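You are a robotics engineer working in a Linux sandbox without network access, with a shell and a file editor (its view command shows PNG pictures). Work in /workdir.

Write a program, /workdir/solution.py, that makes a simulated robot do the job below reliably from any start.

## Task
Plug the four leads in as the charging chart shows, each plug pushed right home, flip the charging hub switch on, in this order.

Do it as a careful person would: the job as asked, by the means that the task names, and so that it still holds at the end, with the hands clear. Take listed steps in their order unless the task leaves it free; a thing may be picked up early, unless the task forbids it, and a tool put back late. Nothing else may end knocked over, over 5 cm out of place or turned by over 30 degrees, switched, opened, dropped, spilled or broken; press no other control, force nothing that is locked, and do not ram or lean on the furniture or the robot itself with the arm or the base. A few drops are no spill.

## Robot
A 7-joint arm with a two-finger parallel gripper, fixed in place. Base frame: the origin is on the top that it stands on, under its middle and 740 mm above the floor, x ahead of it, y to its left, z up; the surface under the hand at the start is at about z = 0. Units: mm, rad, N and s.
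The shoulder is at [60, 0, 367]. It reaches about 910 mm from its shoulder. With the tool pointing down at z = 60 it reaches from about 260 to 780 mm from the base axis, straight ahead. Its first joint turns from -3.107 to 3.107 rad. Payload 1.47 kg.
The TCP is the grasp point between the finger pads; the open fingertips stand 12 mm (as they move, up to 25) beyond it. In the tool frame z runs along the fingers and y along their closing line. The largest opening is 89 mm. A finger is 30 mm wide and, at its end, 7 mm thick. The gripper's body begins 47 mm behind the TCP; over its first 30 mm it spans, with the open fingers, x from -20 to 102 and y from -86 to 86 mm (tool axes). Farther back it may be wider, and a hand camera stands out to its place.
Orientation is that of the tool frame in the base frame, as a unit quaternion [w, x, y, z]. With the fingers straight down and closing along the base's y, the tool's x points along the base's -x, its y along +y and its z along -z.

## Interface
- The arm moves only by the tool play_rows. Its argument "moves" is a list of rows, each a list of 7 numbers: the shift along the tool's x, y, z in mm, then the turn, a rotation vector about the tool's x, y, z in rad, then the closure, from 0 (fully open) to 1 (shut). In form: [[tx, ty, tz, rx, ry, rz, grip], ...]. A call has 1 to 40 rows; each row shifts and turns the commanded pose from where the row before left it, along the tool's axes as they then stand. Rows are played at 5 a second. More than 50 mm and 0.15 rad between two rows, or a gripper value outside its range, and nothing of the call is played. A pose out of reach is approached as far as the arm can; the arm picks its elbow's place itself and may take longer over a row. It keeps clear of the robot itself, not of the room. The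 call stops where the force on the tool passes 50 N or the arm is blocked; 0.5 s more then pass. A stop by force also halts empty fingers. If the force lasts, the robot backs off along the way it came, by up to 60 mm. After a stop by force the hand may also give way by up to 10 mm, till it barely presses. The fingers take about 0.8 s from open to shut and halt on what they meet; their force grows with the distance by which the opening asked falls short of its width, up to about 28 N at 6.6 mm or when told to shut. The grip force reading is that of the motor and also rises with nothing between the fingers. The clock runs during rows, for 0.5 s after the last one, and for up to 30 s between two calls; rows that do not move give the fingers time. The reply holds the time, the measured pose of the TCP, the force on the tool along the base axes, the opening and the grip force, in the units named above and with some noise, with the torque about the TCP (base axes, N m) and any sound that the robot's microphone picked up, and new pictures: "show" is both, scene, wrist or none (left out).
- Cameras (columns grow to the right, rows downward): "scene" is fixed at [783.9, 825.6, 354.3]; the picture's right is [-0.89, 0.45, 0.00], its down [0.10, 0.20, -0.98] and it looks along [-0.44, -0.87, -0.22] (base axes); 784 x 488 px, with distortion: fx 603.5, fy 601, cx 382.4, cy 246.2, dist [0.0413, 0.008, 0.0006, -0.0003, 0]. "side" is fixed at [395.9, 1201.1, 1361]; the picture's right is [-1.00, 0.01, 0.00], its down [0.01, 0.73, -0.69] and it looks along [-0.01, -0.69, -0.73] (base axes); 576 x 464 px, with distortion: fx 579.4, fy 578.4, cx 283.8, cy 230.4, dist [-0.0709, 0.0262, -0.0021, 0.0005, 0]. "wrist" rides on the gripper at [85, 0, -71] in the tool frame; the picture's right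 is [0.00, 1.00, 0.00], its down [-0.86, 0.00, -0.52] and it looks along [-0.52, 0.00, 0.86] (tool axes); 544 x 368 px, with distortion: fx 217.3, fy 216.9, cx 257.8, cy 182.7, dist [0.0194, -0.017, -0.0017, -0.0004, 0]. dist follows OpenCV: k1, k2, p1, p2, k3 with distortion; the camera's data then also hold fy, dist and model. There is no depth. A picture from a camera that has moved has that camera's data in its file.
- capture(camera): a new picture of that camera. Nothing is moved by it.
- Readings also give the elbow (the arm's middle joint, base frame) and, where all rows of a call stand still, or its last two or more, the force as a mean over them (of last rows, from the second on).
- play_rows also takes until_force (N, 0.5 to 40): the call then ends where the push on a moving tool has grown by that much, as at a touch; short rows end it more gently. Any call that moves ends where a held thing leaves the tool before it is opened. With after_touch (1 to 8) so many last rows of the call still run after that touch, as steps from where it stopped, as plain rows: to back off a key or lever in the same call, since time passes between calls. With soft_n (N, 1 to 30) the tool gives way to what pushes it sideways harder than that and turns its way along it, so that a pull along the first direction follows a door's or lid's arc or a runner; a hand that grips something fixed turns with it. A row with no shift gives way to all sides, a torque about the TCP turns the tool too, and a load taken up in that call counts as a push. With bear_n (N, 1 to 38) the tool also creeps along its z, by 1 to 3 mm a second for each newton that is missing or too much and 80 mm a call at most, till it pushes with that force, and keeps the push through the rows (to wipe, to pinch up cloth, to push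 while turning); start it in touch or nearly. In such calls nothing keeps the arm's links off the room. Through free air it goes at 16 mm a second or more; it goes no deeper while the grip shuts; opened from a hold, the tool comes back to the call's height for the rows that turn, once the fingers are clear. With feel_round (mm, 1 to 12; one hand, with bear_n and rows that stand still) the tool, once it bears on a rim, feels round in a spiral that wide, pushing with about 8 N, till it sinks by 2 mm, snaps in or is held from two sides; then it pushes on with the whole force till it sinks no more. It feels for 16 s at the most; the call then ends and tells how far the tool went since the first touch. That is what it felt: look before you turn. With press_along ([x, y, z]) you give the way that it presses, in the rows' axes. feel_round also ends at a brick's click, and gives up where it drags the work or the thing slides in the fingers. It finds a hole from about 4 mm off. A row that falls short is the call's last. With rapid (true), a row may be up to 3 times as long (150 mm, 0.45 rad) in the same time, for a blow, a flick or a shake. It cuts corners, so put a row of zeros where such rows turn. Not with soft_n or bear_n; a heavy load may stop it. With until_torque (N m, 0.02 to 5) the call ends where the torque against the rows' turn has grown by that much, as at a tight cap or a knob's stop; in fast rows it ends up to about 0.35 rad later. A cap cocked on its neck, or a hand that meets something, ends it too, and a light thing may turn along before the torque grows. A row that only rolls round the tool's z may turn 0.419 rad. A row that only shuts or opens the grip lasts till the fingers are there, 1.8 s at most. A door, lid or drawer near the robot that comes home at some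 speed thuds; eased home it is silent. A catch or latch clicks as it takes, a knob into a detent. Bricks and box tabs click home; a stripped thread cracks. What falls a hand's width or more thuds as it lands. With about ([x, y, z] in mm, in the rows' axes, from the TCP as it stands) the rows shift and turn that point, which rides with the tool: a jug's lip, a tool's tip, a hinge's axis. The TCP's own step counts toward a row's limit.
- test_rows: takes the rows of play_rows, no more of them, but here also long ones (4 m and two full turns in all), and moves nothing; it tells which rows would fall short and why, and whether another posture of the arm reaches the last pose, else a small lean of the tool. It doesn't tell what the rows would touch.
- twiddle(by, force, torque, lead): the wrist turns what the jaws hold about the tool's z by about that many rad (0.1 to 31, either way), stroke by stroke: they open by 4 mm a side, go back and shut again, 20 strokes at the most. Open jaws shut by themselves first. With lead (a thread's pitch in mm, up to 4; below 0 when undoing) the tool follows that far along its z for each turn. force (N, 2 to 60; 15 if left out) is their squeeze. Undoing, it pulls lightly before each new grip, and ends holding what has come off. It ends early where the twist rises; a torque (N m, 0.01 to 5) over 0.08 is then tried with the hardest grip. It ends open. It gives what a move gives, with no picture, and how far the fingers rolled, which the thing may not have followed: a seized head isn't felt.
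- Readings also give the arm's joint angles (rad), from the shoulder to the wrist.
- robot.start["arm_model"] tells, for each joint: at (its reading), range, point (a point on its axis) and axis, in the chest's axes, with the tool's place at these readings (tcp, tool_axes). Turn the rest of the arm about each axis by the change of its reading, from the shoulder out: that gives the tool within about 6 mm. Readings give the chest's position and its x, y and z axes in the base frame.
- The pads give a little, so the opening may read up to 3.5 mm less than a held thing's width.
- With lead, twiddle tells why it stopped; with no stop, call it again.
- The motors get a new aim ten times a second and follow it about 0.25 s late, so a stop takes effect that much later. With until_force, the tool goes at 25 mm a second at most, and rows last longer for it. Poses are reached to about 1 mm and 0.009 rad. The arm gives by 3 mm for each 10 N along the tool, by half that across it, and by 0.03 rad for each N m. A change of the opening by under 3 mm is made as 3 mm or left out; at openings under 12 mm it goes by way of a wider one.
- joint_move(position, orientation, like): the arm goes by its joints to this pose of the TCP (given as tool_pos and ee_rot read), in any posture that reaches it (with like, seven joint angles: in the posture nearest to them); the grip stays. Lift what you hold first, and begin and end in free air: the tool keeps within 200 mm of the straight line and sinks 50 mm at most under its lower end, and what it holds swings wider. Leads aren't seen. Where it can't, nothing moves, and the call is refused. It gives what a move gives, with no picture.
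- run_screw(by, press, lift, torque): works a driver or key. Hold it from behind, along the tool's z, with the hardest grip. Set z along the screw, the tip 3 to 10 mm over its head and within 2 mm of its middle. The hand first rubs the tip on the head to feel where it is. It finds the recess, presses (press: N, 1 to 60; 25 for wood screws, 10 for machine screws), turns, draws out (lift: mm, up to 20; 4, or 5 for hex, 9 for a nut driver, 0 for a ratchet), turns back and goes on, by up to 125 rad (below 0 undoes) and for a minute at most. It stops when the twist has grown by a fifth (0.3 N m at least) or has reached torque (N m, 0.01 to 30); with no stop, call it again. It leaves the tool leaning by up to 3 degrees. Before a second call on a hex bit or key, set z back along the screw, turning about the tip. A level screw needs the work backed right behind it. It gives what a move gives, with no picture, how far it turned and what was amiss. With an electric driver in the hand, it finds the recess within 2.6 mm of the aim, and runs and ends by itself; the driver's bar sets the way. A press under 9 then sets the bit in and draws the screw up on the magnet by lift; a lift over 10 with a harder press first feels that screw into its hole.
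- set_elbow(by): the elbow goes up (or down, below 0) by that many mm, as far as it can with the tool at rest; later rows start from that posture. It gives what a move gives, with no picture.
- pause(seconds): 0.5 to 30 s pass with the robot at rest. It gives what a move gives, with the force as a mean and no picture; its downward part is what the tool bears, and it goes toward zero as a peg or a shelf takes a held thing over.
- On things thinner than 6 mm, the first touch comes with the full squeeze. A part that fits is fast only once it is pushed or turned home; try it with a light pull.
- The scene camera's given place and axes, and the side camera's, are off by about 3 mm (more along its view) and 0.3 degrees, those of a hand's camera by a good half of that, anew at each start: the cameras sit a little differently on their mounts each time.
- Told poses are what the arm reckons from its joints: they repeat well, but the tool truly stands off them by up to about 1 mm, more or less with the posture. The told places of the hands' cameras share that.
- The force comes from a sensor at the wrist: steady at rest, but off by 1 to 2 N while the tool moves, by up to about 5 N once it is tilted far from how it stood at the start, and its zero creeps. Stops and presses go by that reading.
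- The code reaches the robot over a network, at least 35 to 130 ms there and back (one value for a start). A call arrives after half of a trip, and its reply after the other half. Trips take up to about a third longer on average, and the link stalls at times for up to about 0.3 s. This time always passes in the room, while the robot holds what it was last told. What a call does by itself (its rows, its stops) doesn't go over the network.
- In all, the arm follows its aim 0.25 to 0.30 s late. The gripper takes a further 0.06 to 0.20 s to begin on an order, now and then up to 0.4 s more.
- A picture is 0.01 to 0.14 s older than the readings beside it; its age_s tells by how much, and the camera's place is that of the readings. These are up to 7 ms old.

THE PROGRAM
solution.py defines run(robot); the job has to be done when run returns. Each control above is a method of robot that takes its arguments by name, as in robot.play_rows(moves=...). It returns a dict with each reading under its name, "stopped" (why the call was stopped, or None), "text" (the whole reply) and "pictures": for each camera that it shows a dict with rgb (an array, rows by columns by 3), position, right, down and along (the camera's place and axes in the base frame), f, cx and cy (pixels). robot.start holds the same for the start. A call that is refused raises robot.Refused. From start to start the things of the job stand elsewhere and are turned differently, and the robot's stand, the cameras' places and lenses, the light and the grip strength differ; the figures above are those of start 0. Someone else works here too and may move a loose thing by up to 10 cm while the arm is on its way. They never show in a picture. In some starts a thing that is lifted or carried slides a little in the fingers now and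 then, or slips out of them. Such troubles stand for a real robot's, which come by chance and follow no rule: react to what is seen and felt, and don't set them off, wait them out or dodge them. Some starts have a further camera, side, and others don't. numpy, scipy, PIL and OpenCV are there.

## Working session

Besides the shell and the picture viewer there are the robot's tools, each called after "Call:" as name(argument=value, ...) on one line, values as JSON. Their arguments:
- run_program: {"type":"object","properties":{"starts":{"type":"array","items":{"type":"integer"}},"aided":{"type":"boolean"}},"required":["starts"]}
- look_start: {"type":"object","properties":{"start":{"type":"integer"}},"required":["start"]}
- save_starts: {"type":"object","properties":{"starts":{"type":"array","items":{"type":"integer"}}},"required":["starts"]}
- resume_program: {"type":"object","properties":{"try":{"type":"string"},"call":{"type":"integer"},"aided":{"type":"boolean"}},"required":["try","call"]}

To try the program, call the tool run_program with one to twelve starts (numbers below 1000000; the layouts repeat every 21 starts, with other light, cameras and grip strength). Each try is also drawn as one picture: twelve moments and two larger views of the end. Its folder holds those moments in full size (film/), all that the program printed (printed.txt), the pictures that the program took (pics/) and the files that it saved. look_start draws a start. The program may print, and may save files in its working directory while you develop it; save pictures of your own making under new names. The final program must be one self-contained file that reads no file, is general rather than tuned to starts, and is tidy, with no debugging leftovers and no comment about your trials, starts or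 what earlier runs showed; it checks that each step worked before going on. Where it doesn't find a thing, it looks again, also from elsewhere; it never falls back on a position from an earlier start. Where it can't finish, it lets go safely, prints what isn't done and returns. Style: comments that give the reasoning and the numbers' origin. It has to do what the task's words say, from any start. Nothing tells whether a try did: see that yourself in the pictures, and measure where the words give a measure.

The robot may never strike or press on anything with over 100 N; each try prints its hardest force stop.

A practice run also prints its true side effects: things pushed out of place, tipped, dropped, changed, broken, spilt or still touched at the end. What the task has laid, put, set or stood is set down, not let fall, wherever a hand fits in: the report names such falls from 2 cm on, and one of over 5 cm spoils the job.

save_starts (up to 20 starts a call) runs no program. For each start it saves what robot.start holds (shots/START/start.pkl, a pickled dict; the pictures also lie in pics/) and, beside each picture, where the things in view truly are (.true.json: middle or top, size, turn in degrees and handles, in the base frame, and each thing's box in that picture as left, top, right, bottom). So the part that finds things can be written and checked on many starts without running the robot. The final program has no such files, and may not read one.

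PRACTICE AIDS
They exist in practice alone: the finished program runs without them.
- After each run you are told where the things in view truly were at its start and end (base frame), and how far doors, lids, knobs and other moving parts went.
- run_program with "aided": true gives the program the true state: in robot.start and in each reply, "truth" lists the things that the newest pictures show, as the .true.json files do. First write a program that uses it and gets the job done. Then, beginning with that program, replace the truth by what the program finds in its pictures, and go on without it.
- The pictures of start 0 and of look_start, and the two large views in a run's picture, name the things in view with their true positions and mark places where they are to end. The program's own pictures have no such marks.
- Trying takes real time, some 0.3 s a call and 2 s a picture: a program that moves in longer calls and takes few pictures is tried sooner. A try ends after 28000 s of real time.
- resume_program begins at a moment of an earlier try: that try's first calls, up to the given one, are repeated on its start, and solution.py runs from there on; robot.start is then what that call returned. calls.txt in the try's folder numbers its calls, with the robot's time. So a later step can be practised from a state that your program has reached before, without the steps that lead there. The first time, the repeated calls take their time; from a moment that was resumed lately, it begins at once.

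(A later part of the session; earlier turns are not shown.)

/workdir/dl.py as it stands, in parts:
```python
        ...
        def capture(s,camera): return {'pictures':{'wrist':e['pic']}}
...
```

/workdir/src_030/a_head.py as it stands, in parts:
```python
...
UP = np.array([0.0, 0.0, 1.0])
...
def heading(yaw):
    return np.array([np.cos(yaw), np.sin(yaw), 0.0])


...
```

```bash
cd /workdir && cat src/f_hand.py src/g_job.py src/i_run.py
```

```text
# ---------------------------------------------------------------- grasps

LEAN = 0.15         # keeps the hand's body off the devices that stand on the docks
LEAST_LEAN = 0.11   # still does so by 3, and leaves the camera more room beside the robot's foot
HOLD_AT = 21.0      # the fingers' middle behind the body's front, which leaves 6 between them and the face
CARRY = 55.0        # a carried plug rides this high: over the plugs that are in already
HOVER = 60.0        # from this height the camera sees the whole plug past the fingers


class Grasp:
    """The hand's pose for taking what lies at a point of the table by its sides."""

    def __init__(self, point, yaw, width, spare, table, lean=LEAN, roll=0.0):
        self.point, self.yaw, self.width, self.opening = point, yaw, width, width + 2 * spare
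        self.table, self.axes = table, tool_frame(yaw, lean, roll)
        tips = np.r_[point[:2], table + FINGER_HALF * abs(np.sin(lean)) + (self.opening / 2 + 7) * abs(np.sin(roll))]
        self.place = tips - finger_reach(width) * self.axes[:, 2]

    def raised(self, height, back=0.0):
        return self.place + height * UP - back * heading(self.yaw), self.axes

    def is_like(self, other):
        return np.linalg.norm(self.point - other.point) < 30 and abs(wrap(self.yaw - other.yaw)) < 1

    def patch(self, along, across):
        return plane_grid(np.r_[self.point[:2], self.table + CABLE / 2], heading(self.yaw),
                          heading(self.yaw + np.pi / 2), along, across)

    def litter(self, view, plug):
        """The area of lead (mm2) that the fingers would land on or pinch, other than the plug itself."""
        across = np.arange(self.width / 2 + 2, self.opening / 2 + 8.5)
        patch = self.patch(np.arange(-FINGER_HALF - 1, FINGER_HALF + 2), np.r_[-across, across])
        between = self.patch(np.arange(-FINGER_HALF, FINGER_HALF), np.arange(-self.width / 2, self.width / 2))
        others = view.leads - view.layers[plug.colour]
        return ((view.sample(view.leads, patch) * plug.beside(view, patch)).sum() + view.sample(others, between).sum()
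                + 0.2 * (1 - view.sample(view.free, patch)).sum())


class Held:
    """A plug's pose in the tool frame."""

    def __init__(self, plug, place, axes):
        self.colour, self.shape = plug.colour, plug.shape
        self.place = axes.T @ (plug.place - place) * [1, 0, 1]      # the pads centre it and square it up
        way = unit(axes.T @ plug.axes[:, 0] * [1, 0, 1])
        side = np.array([0.0, -np.sign(way[0]), 0.0])
        self.axes = np.c_[way, side, np.cross(way, side)]

    def tool_pose(self, place, axes):
        """Where the tool has to be for the plug to have this pose."""
        tool_axes = axes @ self.axes.T
        return place - tool_axes @ self.place, tool_axes

    def front(self, arm):
        return arm.place + arm.axes @ self.place

    def plug(self, arm):
        way = arm.axes @ self.axes[:, 0]
        return Plug(self.colour, self.shape, self.front(arm) - BODY / 2 * way, yaw_of(way))

    def slide(self, view):
        """By how many pixels the body's front and rear show up or down the picture from where they should."""
        place, axes = view.tool
        parts = [view.pixel((part @ self.axes.T + self.place) @ axes.T + place) for part in self.shape.parts[:2]]
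        shown, shifts, moved = view.layers[self.colour] > 0.4, np.arange(-14, 15), []
        half = int(0.7 * self.shape.width)
        for end in (parts[0][:, 1].max(), parts[0][:, 1].min()):
            columns, rows = np.meshgrid(round(parts[0][:, 0].mean()) + np.arange(-half, half + 1), round(end) + np.arange(-7, 8))
            pixels = np.c_[columns.ravel(), rows.ravel()]
            model = (np.max([inside(part, pixels) for part in parts], 0) > 0).reshape(rows.shape)
            wrong = [np.abs(shown[rows + k, columns].mean(1) - model.mean(1)).mean() + 0.004 * abs(k) for k in shifts]
            moved.append(shifts[np.argmin(wrong)] if min(wrong) < 0.3 else shifts[-1])
        return np.array(moved)

    def points(self):
        return np.concatenate(self.shape.parts) @ self.axes.T + self.place


# ---------------------------------------------------------------- getting about and looking

class Worker:
    """The arm with what it knows of the table: moves clear of things and takes pictures."""

    def __init__(self, robot):
        self.arm = Arm(robot)
        self.first_view = View(robot.start["pictures"]["wrist"])
        self.arm.camera_shift = camera_shift(self.first_view, self.arm)
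        self.white = table_colour(self.first_view)
        self.station = None
        self.colours = []
        self.touches = [0.0]    # heights at which the table was felt; it is told to be at about 0

    def log(self, *words):
        pass

    @property
    def table(self):
        return float(np.median(self.touches))

    def look(self, tag=""):
        view = self.arm.look()
        if self.colours:
            paint(view, self.white, self.colours)
        return view

    def clearance(self, poses, gap=None, held=None):
        if self.station is None:    # nothing on the table is taller than the chart, 265
            return min(place[2] for place, _ in poses) - 290
        return self.station.clearance(poses, self.arm.gap if gap is None else gap, held)

    def swing_is_clear(self, first, last):
        """Whether the hand stays clear while the joints go evenly from one posture to the other."""
        count = int(3 + np.abs(last - first).max() / 0.12)
        poses = [self.arm.kinematics.forward(joints)[:2] for joints in np.linspace(first, last, count)]
        places = np.array([place for place, _ in poses])
        lower = places[[0, -1], 2].min()
        # The robot refuses a swing that sinks by 50 or strays by 200.
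        return (places[:, 2].min() > max(min(lower - 12, 130), lower - 45)
                and np.linalg.norm(places - np.linspace(places[0], places[-1], count), axis=1).max() < 180
                and self.clearance(poses) > min(25.0, self.clearance([poses[0], poses[-1]]) - 4))

    def stops(self, first, last, splits):
        """Postures that lead from the first to the last by clear swings; None if there are none."""
        if self.swing_is_clear(first, last):
            return [last]
        kinematics = self.arm.kinematics
        halfway = (kinematics.forward(first)[0] + kinematics.forward(last)[0]) / 2
        outward = -self.station.inward if self.station else np.zeros(3)
        clear_of_foot = max(0.0, 300 - np.linalg.norm(halfway[:2])) * unit(halfway * [1, 1, 0])
        for up, out in ((40, 30), (130, 70), (200, 130), (260, 30)) if splits else ():
            middle = kinematics.nudged((first + last) / 2, halfway + up * UP + out * outward + clear_of_foot)
            if self.clearance([kinematics.forward(middle)[:2]]) > 15:
                before = self.stops(first, middle, splits - 1)
                after = before and self.stops(middle, last, splits - 1)
                if after:
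                    return before + after
        return None

    def off_foot(self, place):
        """The way along the row that leads away from the robot's foot."""
        return self.station.left * np.sign(self.station.left @ place)

    def rise(self, height):
        """Lifts the hand; near the robot's foot it also moves off, or the elbow would have to fold too far."""
        near = max(0.0, 340 - np.linalg.norm(self.arm.aim[:2]))
        self.arm.shift(height * UP + (1.2 * near * self.off_foot(self.arm.aim) if self.station else 0))

    def travel(self, place, axes, may_flip=True):
        """Goes to a pose by the joints, so that the arm arrives in a known posture."""
        arm = self.arm
        goal = arm.kinematics.posture(place, axes, may_flip)
        if goal is None or self.clearance([(place, axes)]) < 4:
            raise Trouble("out of reach")
        last = goal if goal[3] < FOLD else arm.kinematics.nudged(goal, place + 30 * UP)     # rows do the rest
        for rise in (0, 80, 110):
            if rise:
                self.rise(np.clip(450 - arm.place[2], 0, rise))
            stops = next(filter(None, (self.stops(arm.joints, last, splits) for splits in (1, 2, 3))), [])
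            self.log("travel", rise, len(stops))
            try:
                for joints in stops:
                    arm.take_posture(*((place, axes) if joints is goal else arm.kinematics.forward(joints)[:2]), joints)
                    if arm.stopped:
                        self.log("travel stopped", arm.stopped)
                        break
            except arm.robot.Refused as e:
                self.log("refused", joints, arm.joints, str(e)[:150])
            line = [(place, axes)]
            if (stops and not arm.is_at(place, axes) and not arm.stopped
                    and self.clearance(along_path((arm.aim, arm.aim_axes), line)) > 6 and arm.reaches(line)):
                arm.move(line)
            if arm.is_at(place, axes):
                return
            self.log("not there", goal, round(self.clearance(along_path((arm.aim, arm.aim_axes), line))), getattr(arm, "why", "")[:200])
        raise Trouble("no clear way for the arm")

    def rolls(self, place, angles):
        """Rolls about the plugs' way that ease the reach: the wrist comes nearer at far places and goes off at near ones."""
        return np.sign(self.station.left @ place) * np.sign(np.linalg.norm(place[:2]) - 450) * np.array(angles)

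    def look_from(self, camera, turns, tag=""):
        """A picture with the camera at a place, in the first of the hand's turns that the arm can take."""
        for axes in turns:
            try:
                self.travel(camera - axes @ CAMERA_AT, axes)
            except Trouble:
                continue
            return self.look(tag)
        return None

    def look_at_row(self, left, out, up, lean, tag=""):
        """A picture toward the row from a place in its axes."""
        camera = self.station.at(left, out, up)
        turns = [tool_frame(self.station.yaw, lean, roll) for roll in self.rolls(camera, (0, 0.3, 0.6))]
        return self.look_from(camera, turns, tag)

    # ---- learning the station

    def find_hub(self):
        """Looks down from several places till the hub shows, then measures its ports from the front."""
        stands = [None] + [(np.array([x, y, 450.0]), yaw) for x, y in ((360, 100), (360, -120), (480, 0), (360, 300))
                           for yaw in (-0.8, 0.3)]
        for stand in stands:
            self.station = None
            view = self.look_from(stand[0], [tool_frame(stand[1], -0.2)], "find") if stand else self.look("find")
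            self.station = spot_hub(view) if view else None
            if self.station is None:
                continue
            for left, out, up in ((0, 165, 115), (50, 150, 100), (-50, 150, 130)):
                view = self.look_at_row(left, out, up, 0.5, "hub")
                measured = measure_hub(view, self.station) if view else None
                if measured:
                    self.station = measured
                    return
        raise Trouble("the hub was not found")

    def find_chart(self):
        """The chart leans behind the hub; its rows give the leads' colours and the docks' names."""
        for left, out, up in ((20, 15, 330), (-60, 25, 350), (100, 25, 350), (20, 70, 400), (-140, 50, 380), (190, 50, 380)):
            view = self.look_at_row(left, out, up, 0.55, "chart")
            rows = read_chart(view, self.white) if view else None
            if rows:
                self.colours = [colour for colour, _ in rows]
                return [name for _, name in rows]
        raise Trouble("the chart could not be read")

    def find_docks(self, names):
        """Looks along the row on both sides of the hub till every name of the chart is found on a dock."""
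        seen = []
        for left, out, up in ((260, 180, 130), (-260, 155, 135), (190, 200, 150), (-190, 180, 150),
                              (330, 160, 110), (-320, 150, 110)):
            view = self.look_at_row(left, out, up, 0.5 if left > 0 else 0.33, "docks")
            seen += spot_docks(view, self.station) if view else []
            scores = np.array([[likeness(name, dock.label) for name in names] for dock in seen]).reshape(-1, len(names))
            scores = np.where(scores == scores.max(1, keepdims=True), scores, 0)
            if len(seen) and scores.max(0).min() > 0.6:     # a wrong name matches by 0.5 at most, the right one by 0.8
                docks = [seen[k] for k in scores.argmax(0)]
                if min(np.linalg.norm(a.place - b.place) for a, b in itertools.combinations(docks, 2)) > 50:
                    return docks
        raise Trouble("not all docks were found")

    def learn_station(self):
        self.find_hub()
        docks = self.find_docks(self.find_chart())
        hub = self.station
        # All sockets are level: where the docks' rays pass that height, the row's long line is found.
        level = hub.origin[2] + SOCKET_HEIGHT
        places = [d.seen_from + (d.place - d.seen_from) * (level - d.seen_from[2]) / (d.place[2] - d.seen_from[2]) for d in docks]
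        lefts, outs, _ = hub.local(np.array(places + [hub.origin])).T
        station = self.station = Station(hub.origin * [1, 1, 0], hub.yaw + np.arctan(np.polyfit(lefts, outs, 1)[0]))
        station.ports = [Socket(f"hub port {k + 1}", WIDE, station.at(left, 0, SOCKET_HEIGHT)) for k, left in enumerate(PORTS_AT)]
        station.docks = docks
        for row, (port, dock) in enumerate(zip(station.ports, docks)):
            ray = dock.place - dock.seen_from
            dock.place = dock.seen_from + ray * ((station.origin - dock.seen_from) @ station.inward / (ray @ station.inward))
            dock.place[2] = SOCKET_HEIGHT
            dock.name = f"the dock of chart row {row + 1}"
            port.colour = dock.colour = row

    # ---- finding the plugs

    def seated(self, socket):
        return Plug(socket.colour, socket.shape, socket.place - BODY / 2 * self.station.inward, self.station.yaw)

    def loose_plugs(self, view, colour):
        """The lead's plugs that are not in yet, as far as the picture shows them: {socket: plug}."""
        sockets = [s for s in self.station.sockets if s.colour == colour]

        def usable(points):
            left, out, _ = np.moveaxis(self.station.local(points), -1, 0)
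            off_docks = np.min([np.abs(left - self.station.local(dock.place)[0]) for dock in self.station.docks], 0)
            ok = (out > 2) | ((out > -50) & (np.abs(left) > HUB_HALF) & (off_docks > 42))     # or in a gap of the row
            for socket in sockets:
                if socket.filled:
                    shown = view.on_plane(view.pixel(self.seated(socket).middle), points[0, 0], UP)
                    ok &= np.linalg.norm(points - shown, axis=-1) > 20
            return ok

        def cost(plugs):
            found = [plug for plug in plugs if plug]
            if len(found) == 2 and np.linalg.norm(found[0].middle - found[1].middle) < 11:
                return np.inf
            return sum(plug.misfit if plug else 0.4 for plug in plugs)

        wanted = [s for s in sockets if not s.filled]
        fits = [[plug.fitted([view]) for plug in spot_plugs(view, colour, s.shape, self.table, usable)] for s in wanted]
        options = [[plug for plug in plugs if usable(plug.middle[None, None])] + [None] for plugs in fits]
        return {s: plug for s, plug in zip(wanted, min(itertools.product(*options), key=cost)) if plug}

    def survey(self, enough):
        """The loose plugs, {socket: (plug, view)}, each as it was seen best; looks from more places till enough are sure."""
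        found, sure = {}, set()
        wanted = [s for s in self.station.sockets if not s.filled]
        for left, out in ((0, 120), (0, 300), (230, 130), (-230, 120), (120, 60), (-120, 60)):
            view = self.look_at_row(left, out, 390, -0.3, "survey")
            for colour in {s.colour for s in wanted if s not in sure} if view else ():
                for socket, plug in self.loose_plugs(view, colour).items():
                    if socket not in found or plug.misfit < found[socket][0].misfit - 0.03:
                        found[socket] = plug, view
            sure = {socket for socket, (plug, _) in found.items() if plug.misfit < 0.18 and plug.shown > SHOWN}
            if enough(sure) or len(sure) == len(wanted):
                break
        return found

    def look_down_on(self, point, yaw, tag=""):
        """A close picture from straight above a point, if possible with the hand turned to yaw."""
        ways = [yaw, *(self.station.yaw + np.array([0, -1.3, -2.2, 1.2])), yaw_of(point)]
        for height, lean, way in itertools.product((190, 270, 350), (-0.3, -0.05, 0.3), ways):
            view = self.look_from(np.r_[point[:2], height], [tool_frame(way, lean)], tag)
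            if view:
                return view
        raise Trouble("no place to look from")

    def examine(self, socket, plug):
        """Finds a plug again from close above; someone may have moved it since it was seen."""
        for aside in (0, 0, 70, -70):       # from the side, the camera sees under a cable that arches over the plug
            view = self.look_down_on(plug.at(-BODY - 5) + aside * heading(plug.yaw + np.pi / 2), plug.yaw, "top")
            fits = filter(None, (self.loose_plugs(view, socket.colour).get(socket), plug.fitted([view])))
            seen = min((fit for fit in fits if fit.shown > SHOWN), default=None,
                       key=lambda fit: fit.misfit + 0.1 * (np.linalg.norm(fit.middle - plug.middle) > 30))
            self.log("top", seen)
            if seen and np.linalg.norm(seen.middle - plug.middle) < 30:
                return self.measure(seen, view), view
            plug = seen or plug
        raise Trouble("the plug is not where it was seen")

    def measure(self, plug, view):
        """The plug's pose with its dip, from two more pictures to either side: a bent cable may lift its rear."""
        arm, views = self.arm, [view]
        place, axes = view.tool
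        for side in (1, -1):
            for aside in (95, 60):
                pose = [(place + side * aside * heading(plug.yaw + np.pi / 2), axes)]
                if self.clearance(along_path((arm.aim, arm.aim_axes), pose)) > 8 and arm.reaches(pose):
                    arm.move(pose)
                    views.append(self.look("side"))
                    break
        tilted = plug.fitted(views, (0, 1, 2, 3, 5))
        self.log("stereo", tilted)
        if len(views) > 1 and tilted.misfit < 0.2 and abs(tilted.dip) > 0.06:   # a level plug reads 0.04 at most
            return tilted.resting(self.table, tilted.dip).fitted([view])
        return plug

    def underpass(self, plug, view, overview, length):
        """The last spot within that length where a plug's cable runs under a lead to the hub's other side; else None.

        Carried off over such a lead, the plug would hook its cable round it, and the two would pull each other taut."""
        sides = {dock.colour: self.station.local(dock.place)[0] > 0 for dock in self.station.docks}
        others = {s.colour for s in self.station.sockets if s.filled and sides[s.colour] != sides[plug.colour]}
        close, seen_at = view, np.inf
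        for spot, other in itertools.product(follow_cable([view, overview], plug, self.table, length)[::-1], others):
            if (patch_at(spot.view, other, spot.point, 6) > 0.5).sum() > 25:
                if spot.view is view:
                    close = view
                elif seen_at - spot.run > 60:       # only a close picture tells which is on top
                    close, seen_at = self.look_down_on(spot.point, spot.yaw, "cross"), spot.run
                if runs_under(close, spot.point, plug.colour, other):
                    return spot._replace(view=close)
        return None

    def stands_out(self, socket, view):
        """How far a socket's plug stands out from home in a picture; None if there is no plug."""
        seated = self.seated(socket)
        plug = seated.fitted([view])
        out, aside, _ = (seated.place - plug.place) @ seated.axes
        self.log("check", socket.name, out, aside, plug.misfit)
        # One that has dropped to the table seems, from the camera's side, to stand out by more than its tip.
        in_line = abs(aside) < 4 and abs(wrap(plug.yaw - seated.yaw)) < 0.3
        return out if plug.misfit < 0.35 and in_line and out < socket.shape.tip + 1.5 else None


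def run(robot):
    job, switched = Job(robot), False
    try:
        job.learn_station()
        switched = job.plug_all() and job.switch_on()       # the hub stays off unless every plug is home
    except (Trouble, robot.Refused) as trouble:
        print(f"Stopped: {trouble}.")
    job.withdraw()
    if not switched:
        sockets = job.station.sockets if job.station else []
        missing = [f"the plug of {socket.name}" for socket in sockets if not socket.home] if sockets else ["all plugs"]
        print("Not done: " + ", ".join(missing + ["the hub's switch"]) + ".")
```

```bash
cd /workdir && grep HARD runs/030_*/dev.txt | cut -c1-300; cat dev_rec.py dev_job.py; sed -n 604,612p runs/030_start70/calls.txt | cut -c1-400; ls runs/030_start70 | head -20
```

```text
runs/030_start68/dev.txt: 125  133.4 HARD play_rows stopped in row 1: the force on the tool passed its limit at 50 N (the readings are from after the stop); the c
runs/030_start70/dev.txt: 609  878.7 HARD play_rows stopped in row 1: the force on the tool passed its limit at 88 N (the readings are from after the stop); the c
runs/030_start79/dev.txt: 304  400.5 HARD play_rows stopped in row 3: the arm was blocked (arm near the robot's body); the commanded pose is now the measured one
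runs/030_start82/dev.txt: 143  224.7 HARD joint_move the arm was blocked (arm near the robot's body); the commanded pose is now the measured one


# ======== development only ========
import pickle
class Rec:
    def __init__(s,robot):
        s._r=robot; s.start=robot.start; s.Refused=robot.Refused; s.log=[]; s.tag=''; s.last=robot.start; s.truth={}; s.n=0; s.k=0; s.extra=None
        s._t(robot.start)
    def _t(s,rep):
        for t in rep.get('truth') or []: s.truth[t['name']]=t
    def __getattr__(s,name):
        f=getattr(s._r,name)
        def g(**k):
            s.n+=1
            rep=f(**k); s._t(rep)
            if 'tool_pos' in rep: s.last=rep
            if rep.get('stopped') and not k.get('until_force') or ' 50 N' in str(rep.get('stopped')): open('dev.txt','a').write(f"{s.n:4d} {s.last['time_s']:6.1f} HARD {name} {rep['stopped'][:110]}\n")
            if name=='capture':
                pic=dict(rep['pictures'][k['camera']]); pic['rgb']=cv2.imencode('.png',np.asarray(pic['rgb']),[cv2.IMWRITE_PNG_COMPRESSION,1])[1]
                e=dict(tag=s.tag,n=s.n,cam=k['camera'],pic=pic,p=s.last['tool_pos'],q=s.last['ee_rot'],gap=s.last['finger_gap'],truth=rep.get('truth'),t=s.last['time_s'],extra=s.extra); s.k+=1
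                with open('log.pkl','ab') as fh: pickle.dump(e,fh)
            return rep
        return g
U_=np.array([.70711,.70711,0]);N_=np.array([-.70711,.70711,0])
NAMES=['orange','teal','red','purple']
COL=[.85*np.exp(1j*np.radians(25)),.67*np.exp(1j*np.radians(-173.6)),1.05*np.exp(1j*np.radians(-.6)),.51*np.exp(1j*np.radians(-107))]
def tplug(t):
    sh={'wide':WIDE,'narrow':NARROW,'round':ROUND}[t['name'].split()[1]]; yaw=np.radians(t['yaw']+90)
    return Plug(NAMES.index(t['name'].split()[0]),sh,np.array(t['centre'],float)+({'wide':15.5,'narrow':17,'round':15}[sh.name]-15)*heading(yaw),yaw)
class Dev(Job):
    def log(s,*w):
        r=s.arm.robot; o=[]
        for x in w:
            if isinstance(x,Plug):
                t=r.truth.get(f'{NAMES[x.colour]} {x.shape.name} plug'); 
                x=f"<{NAMES[x.colour]} {x.shape.name} {s.station.local(x.middle)[:2].round()} yaw {np.degrees(wrap(x.yaw)):.0f} mis {x.misfit:.2f}"+(f" roll {np.degrees(x.roll):.0f} dip {np.degrees(x.dip):.0f} up {x.middle[2]-x.shape.rest(x.roll,x.dip):.1f}" if x.roll or x.dip else '')+(f" | err {((x.place-tplug(t).place)@x.axes).round(1)} tilt {t['tilt']} z {t['foot_top_z']}>" if t else '>')
            elif isinstance(x,np.ndarray): x=str(x.astype(float).round(2 if np.abs(np.nan_to_num(x)).max()<4 else 1).tolist()).replace(",","")
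            elif isinstance(x,float): x=round(float(x),2)
            elif isinstance(x,str) and x.startswith('stopped'): x='STOP '+x[15:40]
            o.append(str(x))
        with open('dev.txt','a') as f: f.write(f"{r.n:4d} {r.last['time_s']:6.1f} "+' '.join(o)+'\n')
    def look(s,tag=''):
        r=s.arm.robot; r.tag=tag; r.extra=dict(shift=s.arm.camera_shift,held=(lambda h:h and (h.colour,h.shape.name,h.place,h.axes))(getattr(s,'held',None)))
        v=Job.look(s,tag); s.log('pic',r.k-1,tag)
        if tag in('lifted','ready'):
            h=s.held; t=r.truth.get(f'{NAMES[h.colour]} {h.shape.name} plug')
            if t: A=s.arm.axes@h.axes; s.log('true',(np.array(t['centre'])-h.front(s.arm))@A+[{'wide':15.5,'narrow':17,'round':15}[h.shape.name],0,0],90-t['tilt'],'UPSIDE' if not h.shape.round and heading(np.radians(t['yaw']+90))@A[:,0]<0 else '')
        return v
ATTEMPTS=40
def run(robot):
    r=Rec(robot); j=Dev(r); a=j.arm; ok=None; np.random.seed(1)
    try:
        j.learn_station(); st=j.station
        if 'charging hub switch' in r.truth:
            sw=np.array(r.truth['charging hub switch']['centre'],float); sw[2]=0; T=Station(sw+60*U_+46*N_,-np.pi/4)
            j.log('station',np.degrees(st.yaw),*[T.local(s.place) for s in st.sockets[::3]+st.docks],[d.shape.name for d in st.docks])
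        for s,n in zip(st.sockets,'port1 port2 port3 port4 baby tooth face night'.split()): s.name=n
        ok=j.plug_all() and j.switch_on(); j.withdraw(); j.look_at_row(0,120,390,-.3,'end')
        print(ok,[s.name for s in st.sockets if not s.home],sum(s.failures for s in st.sockets))
    except Exception:
        import traceback; j.log(traceback.format_exc()); print('CRASH')
604 863.2 s test_rows
605 863.4 s test_rows
606 863.8 s test_rows
607 876.4 s play_rows
608 877.9 s play_rows
609 878.7 s play_rows
610 880.9 s play_rows
611 881.9 s play_rows
612 883.0 s play_rows
calls.txt
dev.txt
film
film.png
log.pkl
pics
printed.txt
solution.py
```

```bash
cd /workdir && awk '$1>=585 && $1<=625' runs/030_start70/dev.txt | cut -c1-260; echo; awk '$1>=105 && $1<=132' runs/030_start68/dev.txt | cut -c1-260; sed -n 118,128p runs/030_start68/calls.txt; cat src/d_room.py; cat x9.py
```

```text
 585  837.7 finish port4 True
 588  841.4 travel 0 1
 590  843.1 pic 96 survey
 590  843.1 next night {'night': -94}
 590  843.1 travel 0 1
 592  846.0 pic 97 top
 592  846.0 top <purple round [207. 138.] yaw -98 mis 0.03 | err [ 0.1 -0.2 -0.3] tilt 90 z [0.0, 12.0]>
 595  847.8 pic 98 side
 595  847.8 stereo <purple round [207. 138.] yaw -99 mis 0.04 roll 0 dip 1 up -1.3 | err [ 0.2 -0.2 -1.8] tilt 90 z [0.0, 12.0]>
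 595  847.8 under 153 [145.1 207.8 2.2]
 595  847.8 lay out 36.62413 4 111.16
 595  847.8 travel 0 1
 600  857.6 touch [-0.36 0.32 -0.65] [0.1 -0.2 0.1] STOP 6: the force on the tool 
 602  860.2 gap 2.3
 606  863.0 lay down [-260.0 0.6 0.0] 0.11 0.0 183
 609  878.7 HARD play_rows stopped in row 1: the force on the tool passed its limit at 88 N (the readings are from after the stop); the c
 612  883.0 travel 0 1
 614  885.0 pic 99 survey
 614  885.0 next night {'night': -82}
 614  885.0 travel 0 1
 616  886.9 pic 100 top
 616  886.9 top <purple round [ 21. 190.] yaw -10 mis 0.03 | err [-0.2  0.1 -0.3] tilt 90 z [-1.0, 12.0]>
 619  888.9 pic 101 side
 622  890.9 pic 102 side
 622  890.9 stereo <purple round [ 21. 190.] yaw -10 mis 0.04 roll 0 dip 1 up -1.7 | err [ 0.1  0.2 -2.2] tilt 90 z [-1.0, 12.0]>
 622  890.9 litter [0.0 0.0]
 622  890.9 travel 0 1
 624  893.2 pic 103 hover
 624  893.2 hover <purple round [ 21. 190.] yaw -9 mis 0.03 | err [-0.4  0.4 -0.3] tilt 90 z [-1.0, 12.0]>
 625  893.2 route -35.54 -0.0 10 [0.0 0.0 0.0]

 105  116.0   push 30.2 [-2.5 12.2 1.5] [-1.12 0.4] 
 106  116.8   push 29.9 [-0.6 13.9 1.3] [-1.41 0.4] 
 107  117.6   push 29.4 [-0.9 15.8 1.8] [-1.48 0.5] 
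 108  118.3   push 29.1 [-0.8 17.5 0.9] [-1.55 0.4] 
 109  119.1   push 28.7 [-1.5 19.2 1.1] [-1.55 0.5] 
 110  119.9 caught
 111  121.3   push 28.9 [1.8 -12.8 -1.9] [0.35 -0.3] 
 112  122.1   push 29.2 [2.1 -10.0 -1.3] [0.35 -0.2] 
 113  122.8   push 29.2 [-2.5 -8.1 0.4] [0.49 -0.2] 
 114  123.6   push 29.1 [0.0 -5.7 0.1] [0.28 -0.1] 
 115  124.4   push 29.0 [-0.77 -3.61 0.5] [0.21 -0.1] 
 116  125.2   push 28.9 [-1.48 -1.49 1.2] [0.14 0.0] 
 117  126.0   push 28.7 [1.84 0.0 -0.4] [-0.21 0.1] 
 118  126.8   push 28.7 [-3.11 2.97 1.1] [0.0 0.0] 
 119  127.5   push 28.5 [0.1 4.1 0.4] [-0.28 0.0] 
 120  128.3   push 28.3 [-1.7 6.8 1.2] [-0.21 0.0] 
 121  129.1   push 25.7 [0.8 5.5 0.0] [0.0 -0.1] 
 122  129.9   push 23.9 [-0.7 7.4 0.9] [0.22 -0.4] heard: snap
 123  130.7 finish tooth True
 125  133.4 HARD play_rows stopped in row 1: the force on the tool passed its limit at 50 N (the readings are from after the stop); the c
 126  134.4 travel 0 2
 129  137.6 pic 20 survey
 129  137.6 travel 0 1
 131  140.7 pic 21 survey
 131  140.7 travel 0 1
118 126.8 s play_rows
119 127.5 s play_rows
120 128.3 s play_rows
121 129.1 s play_rows
122 129.9 s play_rows
123 130.7 s play_rows
124 132.5 s play_rows
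125 133.4 s play_rows
126 134.4 s play_rows
127 136.0 s joint_move
128 137.6 s joint_move


# ---------------------------------------------------------------- the station and what stands round it

class Socket:
    """A port of the hub or a dock's socket; place is its middle in the face."""

    def __init__(self, name, shape, place):
        self.name, self.shape, self.place = name, shape, place
        self.label = self.seen_from = None      # a dock's name as a picture, and the camera's place for it
        self.colour = None      # the lead that the chart assigns to it
        self.filled = self.home = False         # a plug sticks in it; that plug is right home
        self.failures = 0       # vain attempts at its plug
        self.balks = 0          # those since the plug was last laid down
        self.pushes = 0         # pushes that it got from behind
        self.jams = 0           # times that it jammed on the way in
        self.tumbles = 0        # times that it was found on edge or cornerwise
        self.drawn = 0          # times that it was drawn from under another lead
        self.tried = []         # where it was taken to be laid out


class Station:
    """The row of hub and docks. Its axes: left as one faces the sockets, outward, up."""

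    def __init__(self, origin, yaw):
        self.origin, self.yaw = origin, yaw     # the foot of the hub's face; the way that plugs go in
        self.inward, self.left = heading(yaw), heading(yaw + np.pi / 2)
        self.axes = np.array([self.left, -self.inward, UP])
        self.ports, self.docks = [], []

    @property
    def sockets(self):
        return self.ports + self.docks

    def at(self, left, out, up):
        return self.origin + np.array([left, out, up]) @ self.axes

    def local(self, points):
        return (points - self.origin) @ self.axes.T

    def obstacles(self):
        """Boxes in the station's axes, measured in pictures and rounded up."""
        boxes = [((-94, -66, 0), (94, 0, 51)), ((-76, -62, 0), (-44, -30, 63)),     # the hub; its switch
                 ((-500, -400, 0), (500, -110, 275))]                               # the chart
        docks = [self.local(dock.place)[0] for dock in self.docks]
        for low, high in [(left - 43, left + 43) for left in docks] or [(-500, -150), (150, 500)]:
            boxes += [((low, -110, 0), (high, 0, 47)),                                          # a dock
                      ((low, -110, 0), (high, -16, 124)), ((low, -110, 0), (high, -30, 240))]   # its device
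        for socket in self.sockets:
            if socket.filled:
                left, _, up = self.local(socket.place)
                boxes.append(((left - 9, 0, 0), (left + 9, BODY + 12, up + 6)))
        return np.array(boxes, float)

    def clearance(self, poses, gap, held=None):
        """The least room between the hand, at any of these poses, and what stands on the table."""
        hand = np.concatenate([box_points(*box) for box in hand_boxes(gap)] + ([] if held is None else [held]))
        points = np.concatenate([hand @ axes.T + place for place, axes in poses])
        plate = box_distance(points, np.array([-300, -140, 0]), np.array([140, 210, 105]))  # the robot's own foot
        column = np.hypot(points[:, 0], points[:, 1]) - 100
        local = self.local(points)
        local = local[local[:, 1] < 120]
        near = [box_distance(local, low, high).min(initial=np.inf) for low, high in self.obstacles()]
        return min(plate.min(), column.min(), *near)


def along_path(start, poses, spacing=25.0):
    """The poses that rows pass through on their way."""
    passed, (place, axes) = [], start
    for goal, goal_axes in poses:
        spin = turn_between(axes, goal_axes)
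        count = int(1 + (np.linalg.norm(goal - place) + 120 * np.linalg.norm(spin)) / spacing)
        passed += [(place + k / count * (goal - place), axes @ turn(k / count * spin)) for k in range(1, count + 1)]
        place, axes = goal, goal_axes
    return passed
def resumed(robot):
    r=Rec(robot); a=Arm(r); a.grip(89); 
    if a.place[2]<250: a.shift((250-a.place[2])*UP)
    r.start=dict(robot.start); r.start.update({k:v for k,v in r.last.items() if k in('tool_pos','ee_rot','force','finger_gap','joint angles','stopped','text')}); r.start['pictures']=r.capture(camera='wrist')['pictures']
    j=Dev(r); j.learn_station(); st=j.station
    for s,n in zip(st.sockets,'port1 port2 port3 port4 baby tooth face night'.split()): s.name=n
    j.arm.grip(27); return j,j.arm,{s.name:s for s in st.sockets}
def run(robot):
    try:
        j,a,S=resumed(robot); st=j.station; S['port1'].filled=S['port1'].home=True; so=S['baby']; so.tumbles=1
        for k in range(12):
            if so.filled: break
            try:
                f=j.survey(lambda f: so in f); j.log('next',so.name); j.plug_in(so,*f[so])
            except Trouble as t:
                j.log('TROUBLE',t); so.failures+=1
                if j.holding(): j.lower_and_let_go()
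        print(so.home,so.failures)
    except Exception:
        import traceback; print(traceback.format_exc()[-600:])
_p=Job.push
def push(s,limit,play,give_up):      # pretend a jam the first time
    so=s.station.docks[0]
    return _p(s,limit if so.jams else 11.5 if limit<30 else 3,play,give_up)
Job.push=push
```

```bash
cd /workdir; awk '$1>=92 && $1<=106' runs/030_start68/dev.txt | cut -c1-200
```

```text
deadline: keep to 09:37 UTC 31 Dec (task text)
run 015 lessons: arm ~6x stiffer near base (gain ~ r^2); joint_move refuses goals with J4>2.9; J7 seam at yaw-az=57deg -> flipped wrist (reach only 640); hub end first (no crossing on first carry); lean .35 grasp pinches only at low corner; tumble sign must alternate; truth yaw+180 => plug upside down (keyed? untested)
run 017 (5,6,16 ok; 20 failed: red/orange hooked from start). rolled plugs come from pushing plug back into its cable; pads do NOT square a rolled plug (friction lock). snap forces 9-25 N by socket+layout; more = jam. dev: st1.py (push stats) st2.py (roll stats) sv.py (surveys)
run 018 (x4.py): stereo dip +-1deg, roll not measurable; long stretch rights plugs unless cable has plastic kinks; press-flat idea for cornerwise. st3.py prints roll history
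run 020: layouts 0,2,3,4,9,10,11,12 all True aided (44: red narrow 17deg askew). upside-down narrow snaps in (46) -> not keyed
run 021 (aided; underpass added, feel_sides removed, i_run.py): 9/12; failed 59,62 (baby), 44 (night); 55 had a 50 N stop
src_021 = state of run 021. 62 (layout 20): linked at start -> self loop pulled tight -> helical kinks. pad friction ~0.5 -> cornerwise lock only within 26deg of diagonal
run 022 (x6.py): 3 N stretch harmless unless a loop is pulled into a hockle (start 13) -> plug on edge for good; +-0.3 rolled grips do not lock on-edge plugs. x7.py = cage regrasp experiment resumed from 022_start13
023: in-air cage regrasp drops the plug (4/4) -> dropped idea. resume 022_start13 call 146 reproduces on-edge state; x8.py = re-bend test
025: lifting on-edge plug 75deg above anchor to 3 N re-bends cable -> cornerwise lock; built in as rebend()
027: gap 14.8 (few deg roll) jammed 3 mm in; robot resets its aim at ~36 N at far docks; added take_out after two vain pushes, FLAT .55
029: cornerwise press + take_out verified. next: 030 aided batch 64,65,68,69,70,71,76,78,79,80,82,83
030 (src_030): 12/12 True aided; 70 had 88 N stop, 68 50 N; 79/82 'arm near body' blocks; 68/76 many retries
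  94   97.7 route 0.18 0.45 10 [0.0 0.0 0.0]
  96  108.1 pic 19 ready
  96  108.1 true [0.08 0.48 -0.51] 1 
  96  108.1 slide [-2.0 -3.0] 10.8
  96  108.1 seen [0.0 0.0 -1.75]
  97  109.0 try 0 0 34.9
  98  110.5   push 34.0 [0.21 0.21 -0.1] [-0.7 0.0] 
  99  111.3   push 33.8 [-2.19 1.91 0.0] [-0.49 0.1] 
 100  112.1   push 33.1 [0.14 3.39 0.2] [-0.91 -0.1] 
 101  112.9   push 32.7 [-1.8 5.2 0.0] [-0.91 0.0] 
 102  113.7   push 32.0 [0.5 6.9 0.0] [-1.05 0.1] 
 103  114.4   push 31.6 [-2.8 9.1 1.1] [-0.91 0.2] 
 104  115.2   push 30.6 [0.8 10.0 0.3] [-1.26 0.3] 
 105  116.0   push 30.2 [-2.5 12.2 1.5] [-1.12 0.4] 
 106  116.8   push 29.9 [-0.6 13.9 1.3] [-1.41 0.4] 
```

```bash
cd /workdir && cat > x10.py <<'E'
def run(robot):
    s=robot.start
    print(s['text'][:900])
    r=robot.pause(seconds=0.5); print(r['text'][:600])
    robot.capture(camera='wrist'); robot.capture(camera='scene')
E
cp x10.py solution.py
```

```text
(no output)
```

Call:
resume_program(try="030_start70", call=608, aided=true)

```text
start 70: the program ran to its end; ended at 879 s after 3 calls; force stops 1, the hardest at 88 N; side effects: purple lead is still touched; picture: runs/031_start70/film.png
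truly, at the start (base frame, mm): teal lead middle [752.0, 239.0, 2.0]; teal wide plug middle [643.0, 174.0, 5.0], turned 126.0 degrees; teal round plug middle [669.0, 138.0, 6.0], turned 126.0 degrees; orange lead middle [272.0, 46.0, 2.0]; orange wide plug middle [359.0, 143.0, 5.0], turned -52.0 degrees; orange narrow plug middle [385.0, 108.0, 5.0], turned -52.0 degrees; purple lead middle [620.0, 239.0, 2.0]; purple wide plug middle [493.0, 207.0, 5.0], turned 114.0 degrees; purple round plug middle [511.0, 167.0, 6.0], turned 114.0 degrees; red lead middle [316.0, -93.0, 2.0]; red wide plug middle [428.0, -25.0, 5.0], turned -68.0 degrees; red narrow plug middle [443.0, -66.0, 5.0], turned -68.0 degrees; charging hub switch middle [557.0, -76.0, 56.0], turned to -0.0 degrees (shut 0.0, open 20.0); charging chart middle [738.0, -157.0, 133.0], turned -133.0 degrees
truly, at the end (base frame, mm): teal lead middle [612.0, 204.0, 13.0]; teal wide plug middle [570.0, 24.0, 30.0], turned -136.0 degrees; teal round plug middle [793.0, 246.0, 30.0], turned -133.0 degrees; orange lead middle [579.0, 187.0, 14.0]; orange wide plug middle [599.0, 52.0, 30.0], turned -136.0 degrees; orange narrow plug middle [714.0, 169.0, 30.0], turned -133.0 degrees; purple lead middle [376.0, 37.0, 10.0]; purple wide plug middle [514.0, -33.0, 30.0], turned -134.0 degrees; purple round plug middle [447.0, 147.0, 6.0], turned -97.0 degrees; red lead middle [360.0, -54.0, 11.0]; red wide plug middle [541.0, -5.0, 30.0], turned -133.0 degrees; red narrow plug middle [318.0, -226.0, 31.0], turned -135.0 degrees; charging hub switch middle [557.0, -76.0, 56.0], turned to -0.0 degrees (shut 0.0, open 20.0)
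truly, parts that move: charging hub switch turns from 0 (shut) to 20 (open) degrees: -0 at the start, -0 to -0 on the way, -0 at the end
time_s: 877.9
tool_pos: [318.0, 42.3, 25.1]
ee_rot: [0.002, -0.385, 0.923, -0.002]
force: [0.5, -3.8, 43.7]
wrist_torque: [-0.05, -0.18, 0.05]
finger_gap: 2.3
grip_force: 27.7
joint angles: [-1.018, 0.613, 0.808, 2.728, -1.667, 0.431, -2.567]
elbow: [196.1, -149.1, 586.0]
joints allow a turn about the tool's z of: [5.76, -0.524]
chest position: [0.0, -0.2, 367.3]
chest axes: [[1.0, 0.0, 0.0], [0.0, 1.0, 0.0006], [0.0, -0.0006, 1.0]]
stopped in row 1: the force on the tool changed by as much as was asked; the commanded pose now lies on the row's line, as far along as the tool got
time_s: 878.7
tool_pos: [317.8, 42.8, 25.5]
ee_rot: [0.001, -0.385, 0.923, -0.001]
force: [1.4, -1.3, 5.3]
mean force: [-1.66, -2.61, 14.7]
wrist_torque: [-0.28, -0.28, 0.02]
finger_gap: 2.3
grip_force: 27.6
joint angles: [-1.019, 0.611, 0.81, 2.73, -1.662, 0.429, -2.573]
elbow: [196.1, -149.1, 586.0]
chest position: [0.0, -0.0, 367.3]
chest axes: [[1.0, 0.0, -0.0001], [0.0, 1.0, 0.0001], [0.0001, -0.0001, 1.0]]
stops so far: 1, the hardest at 88 N
stopped: the force on the tool passed its limit at 88 N (the readings are from after the stop); the commanded pose is now the measured one
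```

```bash
cd /workdir && ls runs/031_start70 runs/031_start70/pics runs/031_start70/film; cat runs/031_start70/calls.txt | tail -5
```

```text
runs/031_start70:
calls.txt
film
film.png
pics
printed.txt
solution.py

runs/031_start70/film:
00_0s.png
01_40s.png
02_79s.png
03_117s.png
04_166s.png
05_233s.png
06_288s.png
07_401s.png
08_561s.png
09_691s.png
10_810s.png
11_879s.png

runs/031_start70/pics:
665_wrist.json
665_wrist.png
666_scene.json
666_scene.png
607 876.4 s play_rows
608 877.9 s play_rows
609 878.7 s pause
610 878.8 s capture
611 878.9 s capture
```

```bash
cd /workdir; cat src/a_head.py src/b_arm.py > solution.py; cat >> solution.py <<'E'
def brief(r):
    return [l for l in r['text'].splitlines() if not any(l.startswith(k) for k in ('chest','joint','elbow','wrist_t','ee_rot','grip','finger','time'))], r['stopped']
def run(robot):
    s=robot.start
    print(brief(s))
    w,x,y,z=s['ee_rot']; A=Rotation.from_quat([x,y,z,w]).as_matrix(); inn=A.T@heading(-np.pi/4)
    for k in range(3):
        r=robot.play_rows(moves=[[*map(float,-8*inn),0,0,0,1]]); print(brief(r))
    r=robot.play_rows(moves=[[0,0,0,0,0,0,.7]]*3); print(brief(r))
    up=A.T@UP
    r=robot.play_rows(moves=[[*map(float,30*up),0,0,0,.7]]*3); print(brief(r))
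    out=A.T@heading(.9)
    r=robot.play_rows(moves=[[*map(float,30*out),0,0,0,.7]]*4); print(brief(r))
    r=robot.play_rows(moves=[[*map(float,-10*out),0,0,0,.7]]*1); print(brief(r))
E
```

```text
(no output)
```

Call:
resume_program(try="030_start68", call=109)

```text
start 68: the program ran to its end; ended at 127 s after 7 calls; force stops 0; side effects: none; picture: runs/032_start68/film.png
truly, at the start (base frame, mm): teal lead middle [535.0, 504.0, 2.0]; teal wide plug middle [489.0, 385.0, 5.0], turned 165.0 degrees; teal round plug middle [530.0, 372.0, 6.0], turned 169.0 degrees; orange lead middle [335.0, 253.0, 7.0]; orange wide plug middle [449.0, 320.0, 5.0], turned -82.0 degrees; orange narrow plug middle [454.0, 276.0, 5.0], turned -82.0 degrees; purple lead middle [457.0, 523.0, 2.0]; purple wide plug middle [365.0, 429.0, 5.0], turned 135.0 degrees; purple round plug middle [396.0, 410.0, 6.0], turned 148.0 degrees; red lead middle [277.0, 182.0, 2.0]; red wide plug middle [357.0, 285.0, 5.0], turned -47.0 degrees; red narrow plug middle [386.0, 252.0, 5.0], turned -47.0 degrees; charging hub switch middle [487.0, 136.0, 56.0], turned to -0.0 degrees (shut 0.0, open 20.0)
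truly, at the end (base frame, mm): teal lead middle [539.0, 414.0, 17.0]; teal wide plug middle [500.0, 236.0, 30.0], turned -136.0 degrees; teal round plug middle [719.0, 461.0, 31.0], turned -135.0 degrees; orange lead middle [335.0, 253.0, 7.0]; orange wide plug middle [449.0, 320.0, 5.0], turned -82.0 degrees; orange narrow plug middle [454.0, 276.0, 5.0], turned -82.0 degrees; purple lead middle [514.0, 541.0, 2.0]; purple wide plug middle [494.0, 420.0, 5.0], turned 172.0 degrees; purple round plug middle [506.0, 407.0, 5.0], turned 172.0 degrees; red lead middle [277.0, 182.0, 2.0]; red wide plug middle [357.0, 285.0, 5.0], turned -47.0 degrees; red narrow plug middle [386.0, 252.0, 5.0], turned -47.0 degrees; charging hub switch middle [487.0, 136.0, 56.0], turned to -0.0 degrees (shut 0.0, open 20.0); charging chart middle [723.0, 130.0, 133.0], turned -136.0 degrees; cable tie box middle [1062.0, 409.0, 20.0], turned -130.0 degrees
truly, parts that move: charging hub switch turns from 0 (shut) to 20 (open) degrees: -0 at the start, -0 to -0 on the way, -0 at the end
(['tool_pos: [705.6, 460.2, 51.2]', 'force: [-14.3, 12.6, 1.1]'], None)
(['tool_pos: [705.5, 460.3, 51.1]', 'force: [-6.1, 10.1, -1.1]'], None)
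(['tool_pos: [705.3, 460.4, 51.1]', 'force: [-0.7, 7.0, -1.7]'], None)
(['tool_pos: [704.8, 460.2, 51.7]', 'force: [4.3, 2.0, -2.5]'], None)
(['tool_pos: [704.9, 460.3, 51.7]', 'force: [0.3, 0.1, -0.2]', 'mean force: [0.29, 0.18, -0.22]'], None)
(['tool_pos: [701.5, 463.2, 142.3]', 'force: [0.4, 0.0, 0.3]'], None)
(['tool_pos: [723.6, 489.8, 141.9]', 'force: [0.5, 0.1, -0.1]', 'out of reach, approached as far as the arm can: row 2 (row 2: the arm is stretched; short by 25.0 mm and 0.0 rad)'], None)
(['tool_pos: [716.2, 482.9, 140.7]', 'force: [-0.2, 0.1, -1.0]'], None)
```

```bash
cd /workdir && awk '$1>=296 && $1<=312' runs/030_start79/dev.txt | cut -c1-260; echo; awk '$1>=136 && $1<=150' runs/030_start82/dev.txt | cut -c1-260; grep -c "near the robot" runs/02*/dev.txt | grep -v ":0"; grep -h "touch" runs/030*/dev.txt | awk '{print $7,$8,$9}' | tr -d '[]' | sort -k3 -n -r | head -5
```

```text
 298  390.7 pic 49 side
 301  392.4 pic 50 side
 301  392.4 stereo <orange narrow [-157.  176.] yaw 45 mis 0.07 roll 0 dip -1 up -3.1 | err [-0.6 -0.1 -3.3] tilt 90 z [0.0, 9.0]>
 301  392.4 litter [141.5 134.4]
 301  392.4 lay out 22.56622 4 48.61
 301  392.4 travel 0 1
 304  400.5 HARD play_rows stopped in row 3: the arm was blocked (arm near the robot's body); the commanded pose is now the measured one
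 304  400.5 not there [-1.71 0.69 1.52 3.01 -1.47 0.69 0.27] 59 every row is in reach
 305  401.9 travel 80 1
 312  412.0 touch [0.11 1.0 -0.75] [0.4 0.1 0.1] STOP 6: the force on the tool 

 137  216.2 pic 20 survey
 137  216.2 next port3 {'port1': 106, 'baby': 115, 'port3': 45, 'face': 75, 'port4': 125, 'night': 154}
 137  216.2 travel 0 5
 140  220.8 refused [-1.59 0.9 1.23 2.85 1.13 0.73 -0.16] [-1.59 0.96 1.34 2.75 0.9 1.0 -0.43] it found no way there; nothing moved
 141  220.8 not there [-0.27 0.81 1.08 2.42 2.05 -1.0 0.38] 41 would fall short: row 2, 3 (row 2: the arm would meet the robot's body; short by 70.0 mm and 0.681 rad; another posture of the arm reaches the last pose)
 142  222.4 travel 80 2
 143  224.7 HARD joint_move the arm was blocked (arm near the robot's body); the commanded pose is now the measured one
 143  224.7 travel stopped the arm was blocked (arm near the robot's body); the commanded pose is now the measured one
 143  224.7 not there [-0.27 0.81 1.08 2.42 2.05 -1.0 0.38] 97 would fall short: row 2, 3 (row 2: the arm would meet the robot's body; short by 70.0 mm and 0.681 rad; another posture of the arm reaches the last pose)
 144  226.0 travel 110 1
 146  228.3 pic 21 top
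 146  228.3 top <red wide [-154.  143.] yaw 75 mis 0.02 | err [ 1.9 -1.3  0.3] tilt 90 z [0.0, 10.0]>
 149  230.0 pic 22 side
-1.1 0.2 2.7
0.0 -0.3 2.5
-0.3 -0.6 2.4
0.0 -0.1 2.3
0.7 0.2 2.2
```

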